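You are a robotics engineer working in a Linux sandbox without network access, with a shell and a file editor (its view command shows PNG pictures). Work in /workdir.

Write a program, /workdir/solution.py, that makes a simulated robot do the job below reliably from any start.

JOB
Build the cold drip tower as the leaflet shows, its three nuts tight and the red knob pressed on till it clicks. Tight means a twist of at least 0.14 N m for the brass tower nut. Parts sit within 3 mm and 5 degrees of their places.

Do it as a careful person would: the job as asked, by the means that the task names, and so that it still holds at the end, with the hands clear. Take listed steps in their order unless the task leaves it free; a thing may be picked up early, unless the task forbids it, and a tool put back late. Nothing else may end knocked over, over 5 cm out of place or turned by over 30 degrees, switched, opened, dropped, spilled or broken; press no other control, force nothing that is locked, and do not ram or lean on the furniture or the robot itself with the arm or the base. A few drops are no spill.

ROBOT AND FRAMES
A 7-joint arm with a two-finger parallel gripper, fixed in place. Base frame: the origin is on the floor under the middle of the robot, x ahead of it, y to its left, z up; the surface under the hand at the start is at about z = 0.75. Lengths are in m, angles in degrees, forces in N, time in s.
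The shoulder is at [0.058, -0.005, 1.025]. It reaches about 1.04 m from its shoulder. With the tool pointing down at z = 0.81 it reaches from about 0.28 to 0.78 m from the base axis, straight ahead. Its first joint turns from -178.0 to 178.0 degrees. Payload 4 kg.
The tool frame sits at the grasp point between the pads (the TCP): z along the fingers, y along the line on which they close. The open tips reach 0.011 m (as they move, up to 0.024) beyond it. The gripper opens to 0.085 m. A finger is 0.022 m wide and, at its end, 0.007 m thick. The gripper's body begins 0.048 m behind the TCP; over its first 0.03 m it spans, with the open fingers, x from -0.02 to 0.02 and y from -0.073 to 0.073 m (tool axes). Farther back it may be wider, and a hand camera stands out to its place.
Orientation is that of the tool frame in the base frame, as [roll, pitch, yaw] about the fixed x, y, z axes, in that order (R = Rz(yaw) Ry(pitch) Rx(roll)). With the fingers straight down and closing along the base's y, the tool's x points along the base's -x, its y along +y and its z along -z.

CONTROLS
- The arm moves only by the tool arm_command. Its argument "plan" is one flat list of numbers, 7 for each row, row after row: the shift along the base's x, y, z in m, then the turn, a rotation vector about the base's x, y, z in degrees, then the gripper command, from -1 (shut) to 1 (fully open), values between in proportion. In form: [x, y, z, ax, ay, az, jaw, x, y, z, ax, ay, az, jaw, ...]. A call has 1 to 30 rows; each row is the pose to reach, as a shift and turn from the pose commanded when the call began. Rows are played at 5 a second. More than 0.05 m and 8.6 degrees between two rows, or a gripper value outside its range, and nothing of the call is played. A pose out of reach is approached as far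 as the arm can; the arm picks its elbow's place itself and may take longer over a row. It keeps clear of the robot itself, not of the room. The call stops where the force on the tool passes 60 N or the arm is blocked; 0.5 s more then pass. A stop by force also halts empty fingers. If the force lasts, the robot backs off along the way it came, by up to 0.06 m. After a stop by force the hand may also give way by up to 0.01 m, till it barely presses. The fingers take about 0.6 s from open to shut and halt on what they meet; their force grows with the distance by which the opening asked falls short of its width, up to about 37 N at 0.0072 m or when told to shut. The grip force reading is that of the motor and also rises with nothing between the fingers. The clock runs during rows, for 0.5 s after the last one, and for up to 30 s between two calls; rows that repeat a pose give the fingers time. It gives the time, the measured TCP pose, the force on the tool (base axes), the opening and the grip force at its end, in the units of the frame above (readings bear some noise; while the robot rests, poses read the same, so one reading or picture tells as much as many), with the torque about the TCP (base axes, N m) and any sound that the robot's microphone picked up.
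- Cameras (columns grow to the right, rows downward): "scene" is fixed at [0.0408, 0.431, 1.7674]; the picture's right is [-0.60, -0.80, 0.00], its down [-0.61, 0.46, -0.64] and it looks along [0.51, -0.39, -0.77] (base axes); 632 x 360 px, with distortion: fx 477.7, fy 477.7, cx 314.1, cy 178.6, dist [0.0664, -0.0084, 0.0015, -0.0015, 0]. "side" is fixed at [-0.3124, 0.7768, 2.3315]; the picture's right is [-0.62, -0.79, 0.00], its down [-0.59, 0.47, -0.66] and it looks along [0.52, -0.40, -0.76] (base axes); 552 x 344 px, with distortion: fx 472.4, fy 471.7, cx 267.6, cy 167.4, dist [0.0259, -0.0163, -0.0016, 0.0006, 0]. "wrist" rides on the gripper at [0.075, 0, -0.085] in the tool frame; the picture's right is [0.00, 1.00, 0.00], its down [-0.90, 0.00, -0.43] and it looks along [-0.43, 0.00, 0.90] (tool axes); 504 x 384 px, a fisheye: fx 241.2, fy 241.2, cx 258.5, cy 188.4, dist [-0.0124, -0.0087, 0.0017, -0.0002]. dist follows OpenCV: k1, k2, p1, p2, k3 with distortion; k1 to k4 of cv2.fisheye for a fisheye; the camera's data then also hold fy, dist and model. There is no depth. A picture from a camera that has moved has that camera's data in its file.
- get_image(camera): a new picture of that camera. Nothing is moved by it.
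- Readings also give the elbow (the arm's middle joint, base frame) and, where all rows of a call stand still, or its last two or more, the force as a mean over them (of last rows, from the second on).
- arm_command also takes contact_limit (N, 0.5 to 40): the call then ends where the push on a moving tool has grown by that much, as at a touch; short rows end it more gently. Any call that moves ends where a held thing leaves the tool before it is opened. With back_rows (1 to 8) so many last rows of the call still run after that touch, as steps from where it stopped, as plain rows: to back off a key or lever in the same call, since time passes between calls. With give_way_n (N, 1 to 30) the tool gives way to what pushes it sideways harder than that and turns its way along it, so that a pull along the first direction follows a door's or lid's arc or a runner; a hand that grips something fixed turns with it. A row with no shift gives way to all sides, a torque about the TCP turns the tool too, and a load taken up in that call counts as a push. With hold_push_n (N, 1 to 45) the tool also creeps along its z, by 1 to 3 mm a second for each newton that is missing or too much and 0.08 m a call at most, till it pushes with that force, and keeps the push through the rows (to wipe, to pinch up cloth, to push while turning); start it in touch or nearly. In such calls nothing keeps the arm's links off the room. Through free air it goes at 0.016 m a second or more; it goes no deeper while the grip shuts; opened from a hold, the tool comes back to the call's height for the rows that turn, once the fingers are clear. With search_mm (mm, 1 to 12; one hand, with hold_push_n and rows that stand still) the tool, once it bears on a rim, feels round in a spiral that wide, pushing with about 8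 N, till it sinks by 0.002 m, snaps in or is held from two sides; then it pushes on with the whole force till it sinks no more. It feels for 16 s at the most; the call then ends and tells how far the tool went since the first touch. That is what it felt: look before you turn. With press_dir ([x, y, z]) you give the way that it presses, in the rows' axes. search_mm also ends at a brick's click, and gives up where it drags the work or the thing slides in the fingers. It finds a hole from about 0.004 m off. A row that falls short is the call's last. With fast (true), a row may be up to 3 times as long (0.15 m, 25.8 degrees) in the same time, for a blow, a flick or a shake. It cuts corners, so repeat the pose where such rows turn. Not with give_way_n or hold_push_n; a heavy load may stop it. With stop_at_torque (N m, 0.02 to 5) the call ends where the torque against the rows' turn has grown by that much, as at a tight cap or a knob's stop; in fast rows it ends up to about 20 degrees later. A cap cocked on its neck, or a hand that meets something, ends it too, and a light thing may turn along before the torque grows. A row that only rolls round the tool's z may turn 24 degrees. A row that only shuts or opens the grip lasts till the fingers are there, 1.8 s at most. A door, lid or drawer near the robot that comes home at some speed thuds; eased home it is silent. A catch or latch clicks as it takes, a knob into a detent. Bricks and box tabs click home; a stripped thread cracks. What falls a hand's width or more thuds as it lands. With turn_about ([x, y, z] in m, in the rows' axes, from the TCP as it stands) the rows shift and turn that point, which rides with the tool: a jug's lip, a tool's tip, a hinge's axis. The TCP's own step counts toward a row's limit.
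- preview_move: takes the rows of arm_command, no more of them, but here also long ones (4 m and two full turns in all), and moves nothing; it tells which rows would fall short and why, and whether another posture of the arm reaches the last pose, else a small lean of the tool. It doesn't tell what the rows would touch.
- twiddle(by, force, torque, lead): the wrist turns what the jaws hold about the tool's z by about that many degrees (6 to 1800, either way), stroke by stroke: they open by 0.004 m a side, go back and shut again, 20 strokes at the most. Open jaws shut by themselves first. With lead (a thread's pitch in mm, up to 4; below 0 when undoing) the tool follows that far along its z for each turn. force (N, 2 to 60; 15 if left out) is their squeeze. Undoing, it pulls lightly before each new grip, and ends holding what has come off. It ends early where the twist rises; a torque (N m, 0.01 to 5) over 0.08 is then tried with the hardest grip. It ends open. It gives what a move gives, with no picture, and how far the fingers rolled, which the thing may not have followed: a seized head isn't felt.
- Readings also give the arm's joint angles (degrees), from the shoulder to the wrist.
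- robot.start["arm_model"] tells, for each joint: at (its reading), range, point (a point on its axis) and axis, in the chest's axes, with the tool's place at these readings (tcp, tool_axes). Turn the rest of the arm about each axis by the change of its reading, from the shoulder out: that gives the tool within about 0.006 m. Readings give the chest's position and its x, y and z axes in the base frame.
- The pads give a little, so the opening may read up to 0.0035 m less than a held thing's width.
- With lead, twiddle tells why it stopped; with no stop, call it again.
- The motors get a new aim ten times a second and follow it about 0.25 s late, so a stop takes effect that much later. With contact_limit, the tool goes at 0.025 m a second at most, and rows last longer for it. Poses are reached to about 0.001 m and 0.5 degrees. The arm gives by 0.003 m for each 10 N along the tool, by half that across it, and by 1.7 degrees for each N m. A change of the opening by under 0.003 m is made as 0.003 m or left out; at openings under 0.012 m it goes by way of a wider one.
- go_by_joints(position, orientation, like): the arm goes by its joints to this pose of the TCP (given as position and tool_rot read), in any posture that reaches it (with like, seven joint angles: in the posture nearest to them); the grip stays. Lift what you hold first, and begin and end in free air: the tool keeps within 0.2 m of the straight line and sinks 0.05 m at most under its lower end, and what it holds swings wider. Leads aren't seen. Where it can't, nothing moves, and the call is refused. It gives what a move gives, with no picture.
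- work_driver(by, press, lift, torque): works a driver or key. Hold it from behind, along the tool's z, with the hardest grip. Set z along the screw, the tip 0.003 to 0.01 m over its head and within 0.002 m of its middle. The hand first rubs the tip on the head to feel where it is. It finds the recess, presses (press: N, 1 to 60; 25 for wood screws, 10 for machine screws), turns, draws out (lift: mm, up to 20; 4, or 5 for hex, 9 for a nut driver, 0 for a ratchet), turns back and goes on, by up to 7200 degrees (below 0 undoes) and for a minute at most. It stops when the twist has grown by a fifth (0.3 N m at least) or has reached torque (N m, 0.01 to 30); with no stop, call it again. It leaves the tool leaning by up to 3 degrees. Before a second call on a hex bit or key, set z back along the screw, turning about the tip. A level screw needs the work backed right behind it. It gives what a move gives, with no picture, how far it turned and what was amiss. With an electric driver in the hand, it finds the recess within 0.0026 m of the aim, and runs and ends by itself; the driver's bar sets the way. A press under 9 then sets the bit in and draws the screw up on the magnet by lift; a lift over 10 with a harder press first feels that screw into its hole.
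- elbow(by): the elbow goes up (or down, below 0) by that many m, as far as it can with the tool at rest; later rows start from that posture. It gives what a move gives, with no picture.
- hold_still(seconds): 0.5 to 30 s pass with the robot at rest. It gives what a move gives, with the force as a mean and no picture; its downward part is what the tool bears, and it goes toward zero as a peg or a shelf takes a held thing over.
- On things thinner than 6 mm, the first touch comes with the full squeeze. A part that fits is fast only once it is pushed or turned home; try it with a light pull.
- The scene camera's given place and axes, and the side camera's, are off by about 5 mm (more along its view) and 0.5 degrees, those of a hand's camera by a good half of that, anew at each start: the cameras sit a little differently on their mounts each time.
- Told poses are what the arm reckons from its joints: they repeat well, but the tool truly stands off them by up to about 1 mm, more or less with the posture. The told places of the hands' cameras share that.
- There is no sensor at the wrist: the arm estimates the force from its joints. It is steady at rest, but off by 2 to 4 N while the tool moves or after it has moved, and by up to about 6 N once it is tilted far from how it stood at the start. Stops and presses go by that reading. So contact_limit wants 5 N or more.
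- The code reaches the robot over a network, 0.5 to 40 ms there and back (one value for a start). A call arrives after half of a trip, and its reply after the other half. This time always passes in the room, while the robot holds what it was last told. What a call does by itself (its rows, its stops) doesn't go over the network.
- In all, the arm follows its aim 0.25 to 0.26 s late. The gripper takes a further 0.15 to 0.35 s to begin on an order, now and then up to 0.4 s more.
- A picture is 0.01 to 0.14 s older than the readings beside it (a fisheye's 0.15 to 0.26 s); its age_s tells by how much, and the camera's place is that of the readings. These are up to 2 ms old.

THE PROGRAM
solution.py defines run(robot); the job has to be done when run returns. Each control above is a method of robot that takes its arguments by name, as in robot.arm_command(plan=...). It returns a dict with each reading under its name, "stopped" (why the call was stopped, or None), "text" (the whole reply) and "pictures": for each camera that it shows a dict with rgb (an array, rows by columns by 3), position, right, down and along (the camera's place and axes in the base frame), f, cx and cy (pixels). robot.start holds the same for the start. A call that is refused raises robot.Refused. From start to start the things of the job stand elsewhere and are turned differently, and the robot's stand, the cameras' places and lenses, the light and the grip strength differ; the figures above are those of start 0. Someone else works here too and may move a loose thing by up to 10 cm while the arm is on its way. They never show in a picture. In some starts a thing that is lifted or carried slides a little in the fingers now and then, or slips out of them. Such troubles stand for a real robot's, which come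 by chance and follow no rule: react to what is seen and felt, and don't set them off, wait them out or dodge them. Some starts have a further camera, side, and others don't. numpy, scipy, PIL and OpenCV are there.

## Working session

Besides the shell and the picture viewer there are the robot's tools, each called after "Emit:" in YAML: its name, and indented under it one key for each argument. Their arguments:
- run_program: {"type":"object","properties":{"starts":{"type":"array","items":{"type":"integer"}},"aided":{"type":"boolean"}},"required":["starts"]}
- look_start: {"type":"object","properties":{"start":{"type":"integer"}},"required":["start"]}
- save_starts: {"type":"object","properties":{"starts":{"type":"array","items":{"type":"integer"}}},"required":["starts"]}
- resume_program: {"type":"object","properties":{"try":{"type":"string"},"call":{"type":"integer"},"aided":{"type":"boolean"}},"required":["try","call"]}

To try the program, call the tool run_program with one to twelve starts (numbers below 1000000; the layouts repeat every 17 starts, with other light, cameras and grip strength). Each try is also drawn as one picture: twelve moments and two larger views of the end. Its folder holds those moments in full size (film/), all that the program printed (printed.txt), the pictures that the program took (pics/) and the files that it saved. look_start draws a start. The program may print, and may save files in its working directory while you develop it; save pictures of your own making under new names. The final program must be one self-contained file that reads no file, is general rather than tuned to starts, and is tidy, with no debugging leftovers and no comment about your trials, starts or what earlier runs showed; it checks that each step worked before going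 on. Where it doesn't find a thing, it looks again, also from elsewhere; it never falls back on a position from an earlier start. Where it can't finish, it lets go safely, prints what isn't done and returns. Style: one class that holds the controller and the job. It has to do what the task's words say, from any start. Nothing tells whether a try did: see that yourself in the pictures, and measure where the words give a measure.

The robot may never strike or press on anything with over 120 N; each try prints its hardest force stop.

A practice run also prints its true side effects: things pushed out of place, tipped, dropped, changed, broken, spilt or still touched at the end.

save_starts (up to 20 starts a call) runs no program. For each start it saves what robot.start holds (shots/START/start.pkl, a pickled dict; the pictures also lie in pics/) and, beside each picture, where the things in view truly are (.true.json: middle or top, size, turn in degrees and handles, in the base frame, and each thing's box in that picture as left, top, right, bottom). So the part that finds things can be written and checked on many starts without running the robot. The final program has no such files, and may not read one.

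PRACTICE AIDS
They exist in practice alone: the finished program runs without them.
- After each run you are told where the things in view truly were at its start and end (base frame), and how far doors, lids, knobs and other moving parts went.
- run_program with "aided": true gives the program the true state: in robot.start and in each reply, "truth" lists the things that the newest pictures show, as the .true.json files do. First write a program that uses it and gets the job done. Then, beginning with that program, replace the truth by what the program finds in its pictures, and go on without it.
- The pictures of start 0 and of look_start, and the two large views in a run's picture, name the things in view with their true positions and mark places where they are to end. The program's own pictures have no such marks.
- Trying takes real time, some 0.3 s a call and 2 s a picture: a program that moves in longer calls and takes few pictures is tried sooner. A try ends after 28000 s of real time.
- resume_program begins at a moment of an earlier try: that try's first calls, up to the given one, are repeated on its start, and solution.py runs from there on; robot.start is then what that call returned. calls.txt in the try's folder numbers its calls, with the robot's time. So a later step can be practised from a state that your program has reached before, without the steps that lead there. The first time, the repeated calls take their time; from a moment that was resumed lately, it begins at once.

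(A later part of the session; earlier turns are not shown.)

```bash
cd /workdir && cat src/20_arm.py
```

```text
class TowerBuilder:
    """The controller of arm and camera, and the job."""

    def __init__(self, robot):
        self.robot = robot
        self.now = robot.start
        self.jaw = 1.0
        self.things, self.decoys, self.first_views, self.overviews, self.before = [], [], [], [], []
        self.base = self.rack = self.rods = self.held = self.dropped = self.grip = self.traced = self.line = None
        self.surveys, self.drags, self.sounds = 0, 0, ""
        self.mishaps, self.faults = (RuntimeError, robot.Refused), []
        self.bare = self.top = self.first_overview = self.first_things = None
        self.room = np.float32(ARM_ROOM - span(MAP))
        self.mount = np.zeros(6)
        model, chest = self.now["arm_model"], np.array(self.now["chest axes"]).T
        self.zero = np.radians(model["at"])
        self.limits = np.radians(model["range"])
        self.pivots = np.array(model["point"]) @ chest.T + self.now["chest position"]
        self.axes = unit(np.array(model["axis"]) @ chest.T)
        self.tool_at_zero = chest @ model["tcp"] + self.now["chest position"], chest @ np.array(model["tool_axes"]).T
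        self.shoulder = at_height(self.pivots[0], self.pivots[1][2])

    # ------------------------------------------------------------------ readings and plain moves

    @property
    def p(self):
        return np.array(self.now["position"])

    @property
    def R(self):
        return Rotation.from_euler("xyz", self.now["tool_rot"], degrees=True).as_matrix()

    @property
    def q(self):
        return np.radians(self.now["joint angles"])

    @property
    def width(self):
        return float(np.clip(self.now["opening"], 0, FULL_WIDTH))

    @property
    def force(self):
        return np.array(self.now["ft_force"])

    def take(self, reply):
        """Notes the readings of a reply; what is held moves with the tool."""
        self.now = reply
        self.sounds += str(reply.get("heard", ""))
        if self.held:
            self.held.R = self.R @ self.grip.R.T
            self.held.p = self.p - self.held.R @ self.grip.p

    def play(self, rows, **options):
        """Runs rows of shift and turn with the present grip; tells whether they all ran."""
        plan = [float(v) for row in rows for v in (*row, self.jaw)]
        self.take(self.robot.arm_command(plan=plan, **options))
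        why = self.now["stopped"] or ""
        if "passed its limit" in why or "left the tool" in why:
            raise RuntimeError(why)
        return not why and "out of reach" not in self.now["text"]

    def shift(self, by, twist=(0, 0, 0), step=0.03, **options):
        """Moves the tool in a straight line; tells whether it got there."""
        whole = np.concatenate([by, twist])
        count = int(max(1, np.ceil(np.linalg.norm(by) / step), np.ceil(np.linalg.norm(twist) / 6)))
        for done in range(0, count, 30):
            if not self.play([whole * (i + 1) / count for i in range(min(30, count - done))], **options):
                return False
        return True

    def move(self, p, R=None, **options):
        return self.shift(p - self.p, np.zeros(3) if R is None else turn_between(self.R, R), **options)

    def set_jaws(self, width):
        self.jaw = float(np.clip(2 * width / FULL_WIDTH - 1, -1, 1))
        self.play([np.zeros(6)] * 2)

    def rest(self):
        self.take(self.robot.hold_still(seconds=0.5))

    # ------------------------------------------------------------------ kinematics and clearance

    def forward(self, q):
        """TCP, tool axes, joint points and joint axes for a stack of postures."""
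        R, t = np.tile(np.eye(3), (len(q), 1, 1)), np.zeros((len(q), 3))
        points, axes = [], []
        for pivot, axis, angle in zip(self.pivots, self.axes, (q - self.zero).T):
            points.append(R @ pivot + t)
            axes.append(R @ axis)
            cross = np.cross(np.eye(3), axis)
            R = R @ (np.eye(3) + np.sin(angle)[:, None, None] * cross + (1 - np.cos(angle))[:, None, None] * (cross @ cross))
            t = points[-1] - R @ pivot
        return R @ self.tool_at_zero[0] + t, R @ self.tool_at_zero[1], np.stack(points, 1), np.stack(axes, 1)

    def elbow_up(self, p, R):
        """Rough postures for a stack of poses, with the arm in one upright plane."""
        upper, fore = np.linalg.norm(self.pivots[[3, 5]] - self.pivots[[1, 3]], axis=1)
        wrist = p - HAND_LENGTH * R[:, :, 2] - self.shoulder
        far = np.clip(np.linalg.norm(wrist, axis=1), 0.2, upper + fore - 0.002)
        q = np.zeros((len(p), 7))
        q[:, 0] = np.arctan2(wrist[:, 1], wrist[:, 0])
        q[:, 1] = np.arctan2(span(wrist), wrist[:, 2]) - np.arccos((upper ** 2 + far ** 2 - fore ** 2) / (2 * upper * far))
        q[:, 3] = np.arccos((far ** 2 - upper ** 2 - fore ** 2) / (2 * upper * fore))
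        rest = Rotation.from_euler("ZY", np.c_[q[:, 0], q[:, 1] + q[:, 3]]).inv().as_matrix() @ (R * [-1, -1, 1])
        q[:, 4] = -np.arctan(rest[:, 1, 2] / (rest[:, 0, 2] + 1e-9))
        q[:, 5] = np.arctan2(rest[:, 0, 2] * np.cos(q[:, 4]) - rest[:, 1, 2] * np.sin(q[:, 4]), rest[:, 2, 2])
        rest = Rotation.from_euler("ZY", np.c_[-q[:, 4], q[:, 5]]).inv().as_matrix() @ rest
        q[:, 6] = -np.arctan2(rest[:, 1, 0], rest[:, 0, 0])
        flipped = wrap(q * [1, 1, 1, 1, 1, -1, 1] + [0, 0, 0, 0, np.pi, 0, np.pi], 2 * np.pi)
        nearer = np.linalg.norm(flipped - self.q, axis=1) < np.linalg.norm(q - self.q, axis=1)
        fits = np.all(np.abs(flipped[:, [4, 6]]) < np.radians([135, 155]), 1)
        return np.where((fits & (nearer | (np.abs(q[:, 6]) > np.radians(165))))[:, None], flipped, q)

    @staticmethod
    def jacobian(tcp, points, axes):
        return np.concatenate([np.cross(axes, tcp[:, None] - points), 0.3 * axes], 2)

    def agility(self, q):
        """How far a stack of postures is from those in which the tool cannot go every way."""
        tcp, _, points, axes = self.forward(q)
        return np.linalg.svd(self.jacobian(tcp, points, axes), compute_uv=False)[:, -1]

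    def inverse(self, p, R, q=None):
        """Postures for a stack of poses, followed up from q if given, and which of them are usable."""
        q = self.elbow_up(p, R) if q is None else q
        for _ in range(8):
            tcp, axes_now, points, axes = self.forward(q)
            error = np.hstack([p - tcp, 0.3 * np.radians(turn_between(axes_now, R))])
            J = self.jacobian(tcp, points, axes)
            step = (J @ np.linalg.solve(np.swapaxes(J, 1, 2) @ J + 1e-4 * np.eye(6), error[..., None]))[..., 0]
            q = q + step * np.minimum(1, 0.3 / (np.abs(step).max(1, keepdims=True) + 1e-9))
        spare = np.degrees(np.minimum(q - self.limits[:, 0], self.limits[:, 1] - q))
        usable = (np.linalg.norm(error, axis=1) < 0.5 * MM) & np.all(spare > [5, 5, 5, 4, 6, 3, 6], 1)
        return q, usable & (q[:, 3] > np.radians(14)) & (span(points[:, 5] - self.shoulder) > 0.2)

    def columns(self, skip=()):
        """Everything that stands about, as upright cylinders (x, y, radius, top)."""
        standing = [thing for thing in self.things if not any(thing is other for other in (*skip, self.held))]
        return np.vstack([np.zeros((0, 4))] + [columns_of(thing) for thing in standing])

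    def clearance(self, q, spheres, columns, landing=False):
        """Least distance from spheres in the tool frame, and from the forearm, to the surroundings.

        For the end of a way straight down (landing), what stays wholly under the hand does not count."""
        tcp, R, joints, _ = self.forward(q)
        forearm = joints[:, [3]] + np.linspace(0, 1, 8)[:, None] * (joints[:, [5]] - joints[:, [3]])
        centres = np.float32(np.concatenate([tcp[:, None] + spheres[:, :3] @ np.swapaxes(R, 1, 2), forearm], 1))
        radii = np.float32(np.concatenate([spheres[:, 3], np.full(8, 0.055)]))
        lowest = (centres[..., 2] - radii).min(1)
        gap = np.where(landing & (lowest > TABLE + LEAST_GAP), 1, lowest - TABLE)
        gap = np.minimum(gap, (lookup(self.room, cell_of(centres)) - radii).min(1))
        for x, y, radius, top in np.float32(columns):
            near = (lowest < top + (0.5 * MM if landing else 0.05)) & (span(tcp - (x, y, 0)) < 0.45)
            out = np.hypot(centres[near, :, 0] - x, centres[near, :, 1] - y) - radius
            over = centres[near, :, 2] - top
            apart = np.where((out > 0) & (over > 0), np.hypot(out, over), np.maximum(out, over))
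            gap[near] = np.minimum(gap[near], (apart - radii).min(1))
        return gap

    def load_shape(self):
        """The hand as it is, with what it holds."""
        spheres = hand_shape(self.width)
        if self.held:
            load = spheres_of(self.held.kind)
            load[:, :3] = (load[:, :3] - self.grip.p) @ self.grip.R
            spheres = np.vstack([spheres, load])
        return spheres

    def climb(self, q, height, sidestep=np.zeros(3)):
        """Postures that lead from q straight up to this height, drawn in only as far as the reach asks."""
        p, R = (v[0] for v in self.forward(q[None])[:2])
        route = [q]
        for z in np.linspace(p[2], height, int(np.ceil((height - p[2]) / 0.04)) + 1)[1:] if height > p[2] else ():
            wrist = at_height(p, z) + sidestep * min((z - p[2]) / 0.1, 1) - HAND_LENGTH * R[:, 2] - self.shoulder
            distance = np.clip(span(wrist), 0.23, np.sqrt(max(0.725 ** 2 - wrist[2] ** 2, 0.08)))
            goal = self.shoulder + at_height(wrist * distance / span(wrist), wrist[2]) + HAND_LENGTH * R[:, 2]
            route.append(self.within_limits(self.inverse(goal[None], R[None], route[-1][None])[0][0]))
        return route

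    def within_limits(self, q):
        return np.clip(q, self.limits[:, 0] + 0.03, self.limits[:, 1] - 0.03)

    @staticmethod
    def filled_in(route, pitch):
        legs = [np.linspace(a, b, int(np.abs(b - a).max() / pitch) + 2)[1:] for a, b in zip(route, route[1:])]
        return np.vstack([route[0], *legs])

    def route_margin(self, route, spheres, columns):
        """By how much a route of postures keeps more distance than is wanted, at its worst place."""
        path = self.filled_in(route, 0.04)
        gap, tcp = self.clearance(path, spheres, columns), self.forward(path)[0]
        from_ends = [min(0.6 * gap[end], gap[end] - MM) + 0.04 * np.abs(path - path[end]).max(1) for end in (0, -1)]
        wanted = np.minimum(0.025, np.minimum(*from_ends))
        agility = self.agility(path)
        stiff = agility.min() - min(LEAST_AGILITY, *agility[[0, -1]]) * 0.7
        return min((gap - wanted).min(), span(tcp - self.shoulder).min() - 0.2, 0.3 * stiff)

    def routes(self, goal):
        """Routes to a posture, the plainest first: over the top, then also with sidesteps or the arm drawn in."""
        chance = np.random.default_rng(0)
        for attempt, (first, second) in itertools.product(range(16), ROUTE_HEIGHTS):
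            sidesteps = chance.normal(0, 0.07, (2, 3)) * [1, 1, 0] * (attempt % 4 > 1)
            up, down = self.climb(self.q, first, sidesteps[0]), self.climb(goal, second, sidesteps[1])
            drawn_in = (up[-1] + down[-1]) / 2 + chance.normal([0, -0.2, 0, 0.4, 0, 0, 0], [0.4, 0.3, 0, 0.3, 0, 0, 0])
            yield up + [self.within_limits(drawn_in)] * (attempt % 2) + down[::-1]

    def travel(self, goal):
        """Goes to a posture, over or round whatever stands in the way."""
        spheres, columns, best = self.load_shape(), self.columns(), (-1, None)
        for route in self.routes(goal):
            best = max(best, (self.route_margin(route, spheres, columns), route), key=lambda entry: entry[0])
            if best[0] >= 0:
                break
        if best[0] < -0.012:
            raise RuntimeError("there is no free way for the arm")
        self.follow(best[1], spheres, columns)

    def follow(self, route, spheres, columns):
        """Takes the tool along a route; where the arm has room, its elbow is brought back to the route too."""
        path = self.filled_in(route, 0.01)
        tcp, R = self.forward(path)[:2]
        pace = np.maximum(np.linalg.norm(np.diff(tcp, axis=0), axis=1) / 0.035,
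                          np.linalg.norm(turn_between(R[:-1], R[1:]), axis=1) / 6)
        rows = np.append(np.flatnonzero(np.diff(np.cumsum(pace) // 1)), len(path) - 1)
        for part in np.array_split(rows, len(rows) // 18 + 1):
            self.play(np.hstack([tcp[part] - self.p, turn_between(self.R, R[part])]))
            if self.now["stopped"]:
                raise RuntimeError("the arm was stopped on its way: %s" % self.now["stopped"])
            wanted = path[part[-1]]
            elbows = self.forward(np.array([self.q, wanted]))[2][:, 3]
            astray = np.linalg.norm(self.p - tcp[part[-1]]) > 0.01 or np.linalg.norm(turn_between(self.R, R[part[-1]])) > 4
            if astray or np.linalg.norm(elbows[0] - elbows[1]) > 0.09:
                has_room = self.clearance(np.linspace(self.q, wanted, 12), spheres, columns).min() > 0.02
                if not (has_room and self.go_by_joints(wanted)) and astray:
                    raise RuntimeError("the arm could not follow its way")

    def go_by_joints(self, q):
        tcp, R = (v[0] for v in self.forward(q[None])[:2])
        try:
            self.take(self.robot.go_by_joints(
                position=tcp.tolist(), orientation=Rotation.from_matrix(R).as_euler("xyz", degrees=True).tolist(),
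                like=np.degrees(q).tolist()))
        except self.robot.Refused:
            return False
        return True
```

```bash
cd /workdir && cat src/30_eye.py src/35_survey.py
```

```text
    # ------------------------------------------------------------------ seeing

    def look(self):
        """A wrist picture with its camera; its mask is 0 on the hand, 1 on its load and 2 elsewhere."""
        self.rest()
        picture = self.robot.get_image(camera="wrist")["pictures"]["wrist"]
        axes = Rotation.from_matrix(np.array([picture[key] for key in ("right", "down", "along")]).T).as_matrix()
        view = remounted(Record(
            image=cv2.GaussianBlur(np.asarray(picture["rgb"], np.float32), (0, 0), 0.6), R=axes,
            eye=np.array(picture["position"]), f=np.array([picture["f"], picture["fy"]]),
            centre=np.array([picture["cx"], picture["cy"]]), dist=list(picture["dist"])), self.mount)
        view.mask = np.zeros(view.image.shape[:2], np.uint8)
        cv2.circle(view.mask, view.centre.astype(int).tolist(), int(1.02 * view.f[0]), 2, -1)
        for value, spheres in ((1, self.load_shape()), (0, hand_shape(self.width))):
            rays = spheres[:, :3] @ self.R.T + self.p - view.eye
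            ahead = rays @ view.R[:, 2] > 0.02
            sizes = spheres[:, 3] / np.linalg.norm(rays, axis=1) * view.f[0] + 3
            for pixel, size in zip(project(view, view.eye + rays)[ahead], sizes[ahead]):
                cv2.circle(view.mask, pixel.round().astype(int).tolist(), int(size), value, -1)
        view.mask[:3] = 0
        view.field = edge_field(view.image, view.mask > 0)
        return view

    def overview(self):
        """The picture of the fixed camera, in logarithms."""
        picture = self.robot.get_image(camera="scene")["pictures"]["scene"]
        return np.log(cv2.GaussianBlur(np.asarray(picture["rgb"], np.float32), (0, 0), 0.8) + 12)

    def in_sight(self, view, points, pixels, group):
        """Which points of a group are hidden neither by the hand nor by anything opaque."""
        if group[0] is self.held:
            return lookup(view.mask, pixels[None], cv2.INTER_NEAREST)[0] > 0
        columns = self.columns([thing for thing in self.things if thing.kind.glass or tilt_of(thing) > 3])
        rays, offsets = (view.eye - points)[:, None], columns[:, :2] - points[:, None, :2]
        below_top = np.minimum((columns[:, 3] - 2.5 * MM - points[:, 2:]) / np.maximum(rays[..., 2], MM), 1)
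        nearest = np.minimum(np.maximum((offsets * rays[..., :2]).sum(2) / (span(rays) ** 2 + 1e-9), 0), below_top)
        hidden = (below_top > 0) & (span(offsets - nearest[..., None] * rays[..., :2]) < columns[:, 2] - 1.5 * MM)
        return (lookup(view.mask, pixels[None], cv2.INTER_NEAREST)[0] == 2) & ~hidden.any(1)

    def outline_of(self, group):
        return turned(self.traced, self.held.R) if group[0] is self.held else joint_outline(group)

    def agreement(self, group, views, motions=np.zeros((1, 6))):
        """How well the group's outline, after each motion, runs along edges in the views: 1 at best."""
        outline, total, count = self.outline_of(group), np.zeros(len(motions)), np.zeros(len(motions))
        for view in views:
            points, pixels, _, facing = trace(view, outline, group[0].p[None], np.eye(3)[None])
            seen = facing[0] & self.in_sight(view, points[0], pixels[0], group) | (np.abs(motions[:, 3:]).max() > 30)
            for batch in np.array_split(np.arange(len(motions)), len(motions) // 100 + 1) if seen.any() else ():
                poses = group[0].p + motions[batch, :3], turn(motions[batch, 3:])
                _, pixels, normals, facing = trace(view, outline[seen], *poses)
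                facing &= lookup(view.mask, pixels, cv2.INTER_NEAREST) > (group[0] is not self.held)
                (cos, sin), (u, v) = np.moveaxis(lookup(view.field, pixels), 2, 0), np.moveaxis(normals, 2, 0)
                total[batch] += (facing * (cos * (u * u - v * v) + sin * 2 * u * v)).sum(1)
                count[batch] += facing.sum(1)
        return total / (count + 6)

    def search(self, group, views, *ranges):
        """Moves the group to the best place on a grid; each range is a largest motion and a number of steps."""
        shares = np.array(list(itertools.product(*[np.arange(-steps, steps + 1) / steps for _, steps in ranges])))
        motions = shares @ np.array([motion for motion, _ in ranges])
        merit = self.agreement(group, views, motions) - 0.02 * np.linalg.norm(shares, axis=1)
        displace(group, motions[merit.argmax()])

    def fit(self, groups, views, freedom, reaches=(2.5, 1.5, 1.25), calibrate=False):
        """Moves each group till its outline lies on the edges in the views; can also move the camera's mount.

        The rows of freedom are the motions that a group may have, each as large as is likely."""
        n, trials = len(freedom), np.vstack([np.zeros(6), freedom / 100])
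        moved = np.zeros(n * len(groups) + 6)
        for reach in reaches:
            slopes, gaps, weights = [np.zeros((0, len(moved)))], [[]], [[]]
            for (i, group), view in itertools.product(enumerate(groups), views):
                poses = group[0].p + trials[:, :3], turn(trials[:, 3:])
                points, pixels, normals, facing = trace(view, self.outline_of(group), *poses)
                seen = facing[0] & self.in_sight(view, points[0], pixels[0], group)
                if not seen.any():
                    continue
                points, pixels, normals = points[0, seen], pixels[:, seen], normals[0, seen]
                slope = np.zeros((len(points), len(moved)))
                slope[:, n * i:n * i + n] = 100 * ((pixels[1:] - pixels[0]) * normals).sum(2).T
                for k, change in enumerate(MOUNT_DOUBT / 100 if calibrate else ()):
                    slope[:, k - 6] = 100 * ((project(remounted(view, change), points) - pixels[0]) * normals).sum(1)
                gap, weight = nearest_edges(view, pixels[0], normals, reach)
                slopes.append(slope), gaps.append(gap), weights.append(weight)
            J, gap, weight, step = np.vstack(slopes), np.hstack(gaps), np.hstack(weights), 0 * moved
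            for _ in range(6):
                trusted = J.T * weight / (1 + ((gap - J @ step) / (0.3 * reach)) ** 2)
                step = np.linalg.solve(trusted @ J + np.eye(len(moved)), trusted @ gap - moved)
            moved += step
            for i, group in enumerate(groups):
                displace(group, step[n * i:n * i + n] @ freedom)
            if calibrate:
                self.mount = self.mount + step[-6:] @ MOUNT_DOUBT
                views[:] = [remounted(view, step[-6:] @ MOUNT_DOUBT) for view in views]

    def from_above(self, views, z):
        """Each view redrawn on the map at this height: the map's window, the picture, and where it is valid."""
        for view in views:
            column, row = ((view.eye - MAP[0, 0])[:2] / CELL).astype(int)
            half = int(1.35 * (view.eye[2] - z) / CELL)
            window = np.s_[max(row - half, 0):row + half, max(column - half, 0):column + half]
            pixels = project(view, MAP[window] + UP * z)
            mask = cv2.erode(lookup(view.mask, pixels, cv2.INTER_NEAREST), np.ones((3, 3)))
            slant = span(MAP[window] - view.eye) / (view.eye[2] - z)
            yield window, lookup(view.image, pixels), np.float32((mask == 2) * np.clip(1.4 - slant, 0, 1))

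    def edges_at(self, views, z):
        """The edges that the views would show on the map if all lay at this height."""
        sums = np.zeros((*MAP.shape[:2], 3), np.float32)
        for window, image, weight in self.from_above(views, z):
            sums[window] += np.dstack([edge_field(image, weight > 0) * weight[..., None], weight])
        return sums[..., :2] / (sums[..., 2:] + 0.3)

    def ring_map(self, kind, views, levels, foot):
        """For each cell of the map, how well the kind's circles would run along edges if it stood there this high."""
        maps = []
        for radius, height in kind.rings:
            step = round((foot + height) / (3 * MM))
            if step not in levels:
                levels[step] = self.edges_at(views, step * 3 * MM)
            maps.append(match_ring(levels[step], radius))
        return np.mean(maps, 0)

    def peaks(self, likely, count, apart):
        """The cells at which a map is highest, each some way off the others."""
        for _ in range(count):
            cell = np.unravel_index(likely.argmax(), likely.shape)
            self.paint(likely, [(*MAP[cell][:2], 0, 0)], apart, -1)
            yield cell

    def tint(self, thing, views):
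        """Brightness, redness and yellowness of a thing's face, as logarithms against the table round it."""
        face = thing.p + thing.kind.face[:, :3] @ thing.R.T
        around = at_height(thing.p, TABLE) + (thing.kind.radius + 0.012) * level(np.arange(0, 360, 10))
        tints = []
        for view in views:
            shades = []
            for points in (face, around):
                pixels = project(view, points)
                seen = self.in_sight(view, points, pixels, [thing])
                if seen.mean() > 0.5:
                    shades.append(np.median(np.log(lookup(view.image, pixels[None])[0, seen] + 12) @ OPPONENTS, 0))
            if len(shades) == 2 and span(thing.p - view.eye) < view.eye[2] - TABLE:
                tints.append(shades[0] - shades[1])
        without_glare = sorted(tints, key=lambda tint: tint[0])[:len(tints) // 2 + 1]
        return np.median(without_glare, 0) if tints else np.zeros(3)

    def map_table(self, views):
        """Finds the bare table by its colour, and from it the top's extent and the room that the arm has."""
        layers = [(window, np.log(cv2.blur(image, (3, 3)) + 12) @ np.float32([[-1, 1], [2, -1], [-1, 0]]), weight)
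                  for window, image, weight in self.from_above(views, TABLE)]
        near_base = span(MAP - self.base.p) < 0.25
        usual = np.median(np.vstack([hues[near_base[window] & (weight > 0.3)] for window, hues, weight in layers]), 0)
        votes = np.zeros(MAP.shape[:2])
        for window, hues, weight in layers:
            green, red = np.moveaxis(hues - usual, 2, 0)
            votes[window] += weight * np.where((green > -0.1) & (red < 0.22), 1, -0.6)
        self.bare = cv2.medianBlur(np.uint8(votes > 0), 5)
        self.paint(self.bare, self.columns(), 0.012)
        outlines, _ = cv2.findContours(cv2.morphologyEx(self.bare, cv2.MORPH_OPEN, np.ones((7, 7))), cv2.RETR_EXTERNAL,
                                       cv2.CHAIN_APPROX_SIMPLE)
        top = cv2.drawContours(0 * self.bare, [max(outlines, key=cv2.contourArea)], 0, 1, -1)
        self.top = cv2.morphologyEx(top, cv2.MORPH_CLOSE, cv2.getStructuringElement(cv2.MORPH_ELLIPSE, (61, 61)))
        ways, distances = level(np.arange(0, 360, 0.25)), np.arange(0.2, 1.3, CELL)
        on_top = lookup(self.top, cell_of(self.shoulder + ways[:, None] * distances[:, None]), cv2.INTER_NEAREST) > 0
        beyond = np.maximum.accumulate(on_top, 1) & ~on_top & (distances > ARM_ROOM)
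        ends = np.where(beyond.any(1), distances[beyond.argmax(1)], ARM_ROOM)
        room = cv2.fillPoly(0 * top, [cell_of(self.shoulder + ways * ends[:, None]).round().astype(np.int32)], 1)
        self.room = cv2.distanceTransform(room, cv2.DIST_L2, 5) * CELL

    @staticmethod
    def paint(cells, columns, margin, value=1):
        for x, y, radius, _ in columns:
            cv2.circle(cells, cell_of(np.array([x, y])).round().astype(int).tolist(), int((radius + margin) / CELL), value, -1)

    def merit(self, thing, views):
        """How much a thing looks like its kind, by its edges and its tint; lying, it need only show enough of its hue."""
        kind, merit = thing.kind, self.agreement([thing], views)[0] - self.distrust(thing)
        if kind.tint is None:
            return merit
        tint, hue = self.tint(thing, views), np.array(kind.tint[1:])
        if lies(thing):
            return merit - 0.4 * np.clip(0.6 - tint[1:] @ hue / (hue @ hue), 0, 1)
        return merit - 1.5 * np.maximum(np.abs(tint - kind.tint) - kind.tint_spread, 0).sum()

    @staticmethod
    def nearest(views, spot, count=8):
        return sorted(views, key=lambda view: span(view.eye - spot))[:count]

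    def fitted(self, part, spot, views):
        """A part of this kind, fitted to the nearest views of a spot on the table."""
        thing = thing_at(part, at_height(spot, part.stands_at))
        near = self.nearest(views, spot)
        if part.three_armed:
            self.search([thing], near, ([0, 0, 0, 0, 0, 60], 60))
        self.fit([[thing]], near, ON_TABLE)
        thing.merit = self.merit(thing, near)
        return thing

    def distrust(self, thing):
        """What counts against a find at a place where the hand has come for such a part in vain."""
        return 0.15 * sum(decoy.kind is thing.kind and span(decoy.p - thing.p) < 0.015 for decoy in self.decoys)

    def find(self, parts, views, levels, where):
        """Adds as many parts of these kinds as are missing and show, from the places where their rings stand out."""
        found = []
        for part in filter(self.missing, parts):
            likely = self.ring_map(part, views, levels, part.stands_at) * where
            self.paint(likely, self.columns(), 0.7 * part.solids[0, 2], -1)
            cells = self.peaks(likely, part.count + 3 + len(parts), max(part.radius, 0.02))
            found += [self.fitted(part, MAP[cell], views) for cell in cells]
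        for thing in sorted(found, key=lambda thing: -thing.merit):
            columns = self.columns()
            apart = np.all(span(columns[:, :2] - thing.p[:2]) > columns[:, 2] + 0.5 * thing.kind.solids[0, 2])
            if apart and thing.merit > thing.kind.least_merit and self.missing(thing.kind):
                self.things.append(thing)

    def align(self, group, views, reach=5 * MM):
        """Fits a group that stands within this reach of where it was; tells how well it fits."""
        steps = 5 if reach <= 5 * MM else int(reach / 1.5 / MM)
        ranges = [([reach, 0, 0, 0, 0, 0], steps), ([0, reach, 0, 0, 0, 0], steps)]
        self.search(group, views, *ranges, *[([0, 0, 0, 0, 0, 0.6 * reach / MM], steps // 2)] * group[0].kind.three_armed)
        self.fit([group], views, ON_TABLE)
        return self.agreement(group, views)[0]

    def note_grip(self):
        self.grip = Record(p=(self.p - self.held.p) @ self.held.R, R=self.held.R.T @ self.R, cost=0)

    def trace_load(self, view):
        """Notes the edges of the part that has just been gripped, exactly where they show."""
        part = self.held
        outline = joint_outline([part])
        points, pixels, normals, facing = (v[0] for v in trace(view, outline, part.p[None], np.eye(3)[None]))
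        gap, weight = nearest_edges(view, pixels, normals, 1.5)
        side = 0.1 * MM * unit(np.cross(outline[:, 3:6], points - view.eye))
        points = points + side * (gap / ((project(view, points + side) - pixels) * normals).sum(1))[:, None]
        clear = facing & (weight > 0.3) & self.in_sight(view, points, pixels, [part])
        self.traced = np.hstack([(points - part.p) @ part.R, outline[:, 3:6] @ part.R, 0 * outline[:, 6:]])[clear]

    def find_in_hand(self, view):
        """Measures how the held part sits in the fingers, where it may have slid or turned."""
        part, (x, y, z) = self.held, self.R.T
        pads = self.p + z * (tip_reach(self.width) - part.kind.grip_depth / 2)

        def swing(axis, degrees):
            return np.r_[np.cross(axis * np.radians(degrees), part.p - pads), axis * degrees]

        across, down = np.r_[np.cross(y, part.R[:, 2]) * MM, 0, 0, 0], np.r_[-part.R[:, 2] * MM, 0, 0, 0]
        slips = np.array(list(itertools.product(np.arange(-1, 13, 0.5), range(-8, 9) if part.kind.three_armed else [0])))
        motions = np.vstack([slips @ [down, swing(UP, 1)], np.outer(np.arange(-2.5, 2.6, 0.25), across)])
        merit = self.agreement([part], [view], motions)
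        if merit.max() > merit[:len(slips)][np.abs(slips).max(1) <= 1].max() + 0.065:
            displace([part], motions[merit.argmax()])
        freedom = [0.3 * across, 0.5 * down, np.r_[0.2 * MM * y, 0, 0, 0], swing(y, 0.5)]
        freedom += [swing(UP, 1), swing(x, 0.3)] * part.kind.three_armed
        self.fit([[part]], [view], np.array(freedom))
        self.note_grip()

    # ------------------------------------------------------------------ finding the parts

    def loose(self, part):
        return [thing for thing in self.things if thing.kind is part and not thing.placed]

    def tower(self):
        return [thing for thing in self.things if thing.placed]

    def forget(self, lost):
        self.things = [thing for thing in self.things if thing is not lost]

    def tour(self, poses):
        """Views from those of these poses (place, heading, lean) that the arm can take, higher up if need be."""
        views = []
        for p, heading, lean in poses:
            q, usable = self.inverse(p + np.outer([0, 0.05, 0.1, 0.15], UP), aim(np.full(4, heading), lean))
            usable &= self.clearance(q, self.load_shape(), self.columns()) > 0.03
            if usable.any():
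                self.travel(q[usable.argmax()])
                views.append(self.look())
                self.overviews.append(self.overview())
        return views

    def arc(self, distance, headings, lean):
        return self.tour([(at_height(self.shoulder + distance * level(heading), 1.08), heading, lean) for heading in headings])

    def missing(self, part):
        return part.count - sum(thing.kind is part for thing in self.things)

    def find_tower(self, views):
        """Finds the base, near its last place or anywhere else; whatever has been built on it goes with it."""
        others, tower, self.things = self.things, self.tower(), []
        self.find([BASE], views, {}, 1)
        found, self.things = self.things, others
        if not tower:
            if not found:
                raise RuntimeError("the base is not to be seen")
            self.things = tower = found
            self.base, self.base.placed = found[0], True
        best = -1, None, None
        for guess in [Record(**vars(self.base)), *found]:
            self.put_tower(guess.p, guess.R)
            near = self.nearest(views, guess.p, 3)
            best = max(best, (self.align(tower, near, 10 * MM), self.base.p, self.base.R), key=lambda entry: entry[0])
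        self.put_tower(*best[1:])
        if best[0] < LEAST_MERIT / 2:
            raise RuntimeError("the tower is not to be seen")

    def put_tower(self, p, R):
        displace(self.tower(), np.r_[p - self.base.p, 0, 0, wrap(bearing(R[:, 0]) - bearing(self.base.R[:, 0]), 120)])

    def views_of_tower(self):
        heading = bearing(self.base.p - self.shoulder)
        over = at_height(self.base.p - 0.12 * level(heading), self.tower_top() + 0.07)
        return self.tour([(over + side * level(heading + 90), heading, 10) for side in (-0.1, 0, 0.1)])

    def views_round(self, spot, height):
        """Close views of a spot from three sides; one that is far off is looked at from aslant."""
        ahead, over = bearing(spot - self.shoulder), at_height(spot, TABLE + height + 0.07)
        views = self.tour([(over, ahead + side, 0) for side in (-110, 0, 110)])
        aslant = [(over - 0.6 * (over[2] - TABLE) * level(ahead + side), ahead + side, 35) for side in (-45, 45, 0)]
        return views + self.tour(aslant[:(0, 2, 2, 3)[3 - len(views)]])

    def find_rack(self, views):
        """Finds the rack by its six pillars, and by the needle at one of its ends."""
        spots = np.array([thing.p for thing in self.loose(PILLAR)])
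        if len(spots) < PILLAR.count or span(spots - spots.mean(0)).max() > 0.065:
            raise RuntimeError("the rack is not to be seen")
        middle = spots.mean(0)
        ends = middle + np.outer([NEEDLE_SPOT, -NEEDLE_SPOT], np.linalg.svd(spots - middle)[2][0])
        needle = max((self.fitted(NEEDLE, end, views) for end in ends), key=lambda thing: thing.merit)
        self.rack = thing_at(RACK, at_height(middle, TABLE), turn(UP * bearing(needle.p - middle)))

    def holder(self):
        return self.rack.p + NEEDLE_SPOT * self.rack.R[:, 0]

    def survey(self):
        """Looks over the whole table, from other places each time, and finds all that is not in the tower yet."""
        offset, lean = (0, 12, -10, 6, -14)[self.surveys % 5], (25, 15, 30)[self.surveys % 3]
        self.surveys, self.overviews = self.surveys + 1, []
        self.set_jaws(FULL_WIDTH)
        views, levels, fresh = self.arc(0.37, np.arange(-105, 76, 30) + offset, lean), {}, not self.first_views
        self.find_tower(views)
        self.fit([self.tower()], views, ON_TABLE, (6, 4, 3, 2, 1.5), calibrate=fresh)
        self.map_table(views)
        views += self.arc(0.51, bearing(self.base.p - self.shoulder) + np.arange(60, -61, -20) + offset, lean)
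        self.things = [thing for thing in self.things if thing.placed or thing.stray]
        self.fit([self.tower()], views, ON_TABLE, (6, 4, 3, 2, 1.5), calibrate=fresh)
        self.map_table(views)
        self.find([PILLAR], views, levels, span(MAP - self.rack.p) < 0.08 if self.rack else self.top)
        if not self.rack:
            self.find_rack(views)
            views += self.views_round(self.rack.p, 0.09)
        if self.missing(NEEDLE):
            needle = self.fitted(NEEDLE, self.holder(), views)
            self.things += [needle] * bool(needle.merit > NEEDLE.least_merit)
        self.things.append(self.rack)
        for parts in LOOKALIKES:
            self.find(parts, views, levels, self.top)
        apart = [[thing] for thing in self.things if not thing.placed and thing is not self.rack]
        self.fit([self.tower(), *apart], views, ON_TABLE, (3, 2, 1.5, 1.25), calibrate=fresh)
        self.map_table(views)
        if fresh:
            self.first_views, self.first_overview = views, np.median(self.overviews, 0)
            self.first_things = [Record(**vars(thing)) for thing in self.things]
        elif self.before:
            self.find_fallen(np.median(self.overviews, 0))
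```

```bash
cd /workdir && cat src/40_plan.py
```

```text
    # ------------------------------------------------------------------ choosing grips and places

    def tower_top(self):
        return max(columns_of(thing)[:, 3].max() for thing in self.tower())

    def seat_of(self, task):
        """Where the task's part is to end as the tower stands now, and how high over that it clears the tower."""
        support = max((thing for thing in self.tower() if thing.kind is task.on), key=lambda thing: thing.p[2])
        p = support.p if task.rod is None else self.base.p + self.base.R @ self.rods[task.rod]
        return place(at_height(p, task.seat), self.base.R, self.tower_top() + 0.012 - task.seat, task.entry, support,
                     [support] * (task.kind is FILTER))

    @staticmethod
    def spot_for(part, p, R, slack=0.0):
        """A place for a part on the table or in the rack."""
        if part.stands_at > TABLE and p[2] > TABLE + 5 * MM and R[2, 2] > 0.99:
            return place(p, R, 0.055, p[2] + 0.028)
        return place(p, R, part.height - part.grip_height + 0.04, slack=slack)

    def stations(self, part, spot, grips, spare, columns, watched=False):
        """For each grip, the best turn of the hand about a part at this spot, for a way straight down to it.

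        For a part that is watched, nothing should stand between it and the camera."""
        turns = spot.R @ turn(np.outer(part.turns, UP))
        p = np.vstack([spot.p + UP * spot.slack + turns @ grip.p for grip in grips])
        R = np.vstack([turns @ grip.R for grip in grips])
        low, usable = self.inverse(p, R)
        high, agility = low, self.agility(low)
        for height in np.linspace(0, spot.rise, int(spot.rise / 0.06) + 2)[1:]:
            high, good = self.inverse(p + UP * height, R, high)
            usable, agility = usable & good, np.minimum(agility, self.agility(high))
        gap = np.where(usable & (agility > 0.7 * LEAST_AGILITY), 0.012, -1.0)
        for width in (min(part.width + spare, FULL_WIDTH), part.width):
            free = gap > -0.005
            if free.any():
                gap[free] = np.minimum(gap[free], self.clearance(low[free], hand_shape(width), columns, True))
        merit, free, liked = gap.copy(), gap > LEAST_GAP, 0
        if watched and free.any():
            blind = self.clearance(low[free], SIGHT_LINE, columns) < 0
            merit[free] -= 0.8 * blind * (gap[free] - LEAST_GAP)
            liked = (0, 0, 45, -45)[self.surveys % 4]
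        sideways = np.abs(wrap(bearing(R[:, :, 1]) + 90 - bearing(p - self.shoulder) - liked))
        merit -= 0.02 * MM * sideways + 0.2 * np.maximum(1.6 * LEAST_AGILITY - agility, 0)
        best = merit.reshape(len(grips), -1).argmax(1) + len(turns) * np.arange(len(grips))
        return [Record(p=p[i], R=R[i], q=high[i], rise=spot.rise, gap=gap[i], merit=merit[i], grip=grip)
                for i, grip in zip(best, grips)]

    def choose(self, things, grips, goal):
        """The thing and the hand's station over it that leave most room both there and at the goal, or None."""
        part, choices, columns = things[0].kind, [], self.columns(goal.around + things * (len(things) == 1))
        ends = [end for end in self.stations(part, goal, grips, PLACE_SPARE, columns) if end.gap > LEAST_GAP] if grips else []
        for thing in things if ends else ():
            starts = self.stations(part, self.spot_for(part, thing.p, thing.R), [end.grip for end in ends], PICK_SPARE,
                                   self.columns([thing]), watched=True)
            choices += [(min(start.merit, end.merit) + 0.2 * (start.merit + end.merit) - end.grip.cost, thing, start)
                        for start, end in zip(starts, ends) if start.gap > LEAST_GAP]
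        return max(choices, key=lambda choice: choice[0])[1:] if choices else None

    def choose_move(self, thing, spot):
        """As choose, for a move to a spot on the table; a part that lies is taken from the side, a pillar by either end."""
        if not lies(thing):
            return self.choose([thing], grips_for(thing.kind, (0, 15, 30, 45)), spot)
        choice = self.choose([thing], grips_from_side(thing, spot), spot)
        if choice or thing.kind is not PILLAR:
            return choice
        thing.p, thing.R = thing.p + thing.R[:, 2] * PILLAR.height, thing.R * [1, -1, -1]
        return self.choose([thing], grips_from_side(thing, spot), spot)

    def space(self, columns):
        """For each cell of the map, how far the table is bare around it."""
        bare = self.bare & self.top
        self.paint(bare, columns, 0, 0)
        return cv2.distanceTransform(bare, cv2.DIST_L2, 5) * CELL

    def spots_for(self, thing, keep_clear):
        """Places for a part where the table is bare and the hand has room all round, the best first.

        The needle stands only in its holder. A part that lies may have to be laid down handier before it is stood up."""
        part, columns = thing.kind, self.columns([thing])
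        columns[:, 2] += 0.25 * (columns[:, 3] - TABLE)
        merit = np.minimum(self.space([*columns, *keep_clear]) - part.radius, 0.06 + 0.04 * lies(thing))
        merit -= 0.4 * np.maximum(np.abs(span(MAP - self.shoulder) - 0.5) - 0.08, 0) + 0.01 * span(MAP - thing.p)
        spot = at_height(MAP[np.unravel_index(merit.argmax(), merit.shape)], TABLE)
        ahead = bearing(spot - self.shoulder)
        R = turn(UP * (bearing(thing.R[:, 0]) + ahead - bearing(thing.p - self.shoulder)))
        poses = [thing_at(part, at_height(self.holder(), part.stands_at) if part is NEEDLE else spot, R)]
        for side in (180, 130, -130, 90, -90) * lies(thing):
            poses.append(resting(part, spot, TABLE, min(part.tilts, key=lambda tilt: abs(tilt - 90)), ahead + side))
        return [self.spot_for(part, pose.p, pose.R, 4 * MM * lies(thing)) for pose in poses]

    def way_left(self, space):
        """For each cell of the map, how far the base would have to go from there to stand near enough."""
        free = np.uint8(space > BASE.radius + 0.02)
        reached, left = free * (span(MAP - self.shoulder) < BASE_DISTANCE), np.zeros(free.shape, np.float32)
        for _ in range(40):
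            left += 5 * CELL * (1 - reached)
            reached = cv2.dilate(reached, cv2.getStructuringElement(cv2.MORPH_ELLIPSE, (11, 11))) & free
        return left

    def hauls(self):
        """Straight drags by one of its rods that bring the base nearer, the best first."""
        space, found = self.space(columns_of(self.rack)), []
        left, lengths = self.way_left(space), np.arange(0.02, 0.25, 0.005)
        for rod, veer in itertools.product(bearing(self.base.R[:, 0]) + THIRDS, range(-60, 61, 10)):
            path = self.base.p + np.outer(lengths, level(rod + veer))
            width = BASE.radius + 0.008 + 0.3 * lengths * abs(np.sin(np.radians(veer)))
            blocked = np.maximum.accumulate(lookup(space, cell_of(path)[None])[0] < width)
            cost = lengths + 5 * lookup(left, cell_of(path)[None])[0] + 2 * blocked
            lane = np.c_[path[:, :2], width, 0 * width][:cost.argmin() + 1]
            in_way = [thing for thing in self.things if thing.kind in ON_THE_TABLE and any(
                np.any(span(lane - column) < lane[:, 2] + column[2]) for column in columns_of(thing))]
            if cost.min() < 2:
                found.append(Record(rod=self.base.p + ROD_CIRCLE * level(rod), shift=path[cost.argmin()] - self.base.p,
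                                    in_way=in_way, lane=lane + [0, 0, 0.04, 0],
                                    cost=cost.min() + 0.05 * len(in_way) + 0.5 * MM * abs(veer)))
        return sorted(found, key=lambda haul: haul.cost)

    def station_for_haul(self, haul):
        """Where to grip the rod so that the hand is free all the way, while the base swings in behind it."""
        others, own = self.columns([self.base, *haul.in_way]), columns_of(self.base)
        own = own[span(own - [*haul.rod[:2], 0, 0]) > MM]
        columns = [others - [*haul.shift[:2] * share, 0, 0] for share in np.linspace(0, 1, 6)]
        for angle in np.linspace(0, wrap(bearing(haul.shift) - bearing(haul.rod - self.base.p)), 4):
            columns.append(np.c_[(own[:, :2] - haul.rod[:2]) @ turn(UP * angle)[:2, :2].T + haul.rod[:2], own[:, 2:]])
        grips, R = grips_for(ROD, (60, 68, 55)), turn(UP * bearing(haul.shift))
        starts = self.stations(ROD, place(haul.rod, R, 0.23), grips, ROD_SPARE, np.vstack(columns))
        ends = self.stations(ROD, place(haul.rod + haul.shift, R, 0.23), grips, ROD_SPARE, [])
        for start, end in zip(starts, ends):
            start.gap, start.merit = min(start.gap, end.gap), min(start.merit, end.merit)
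        return max(starts, key=lambda station: station.merit - station.grip.cost)
```

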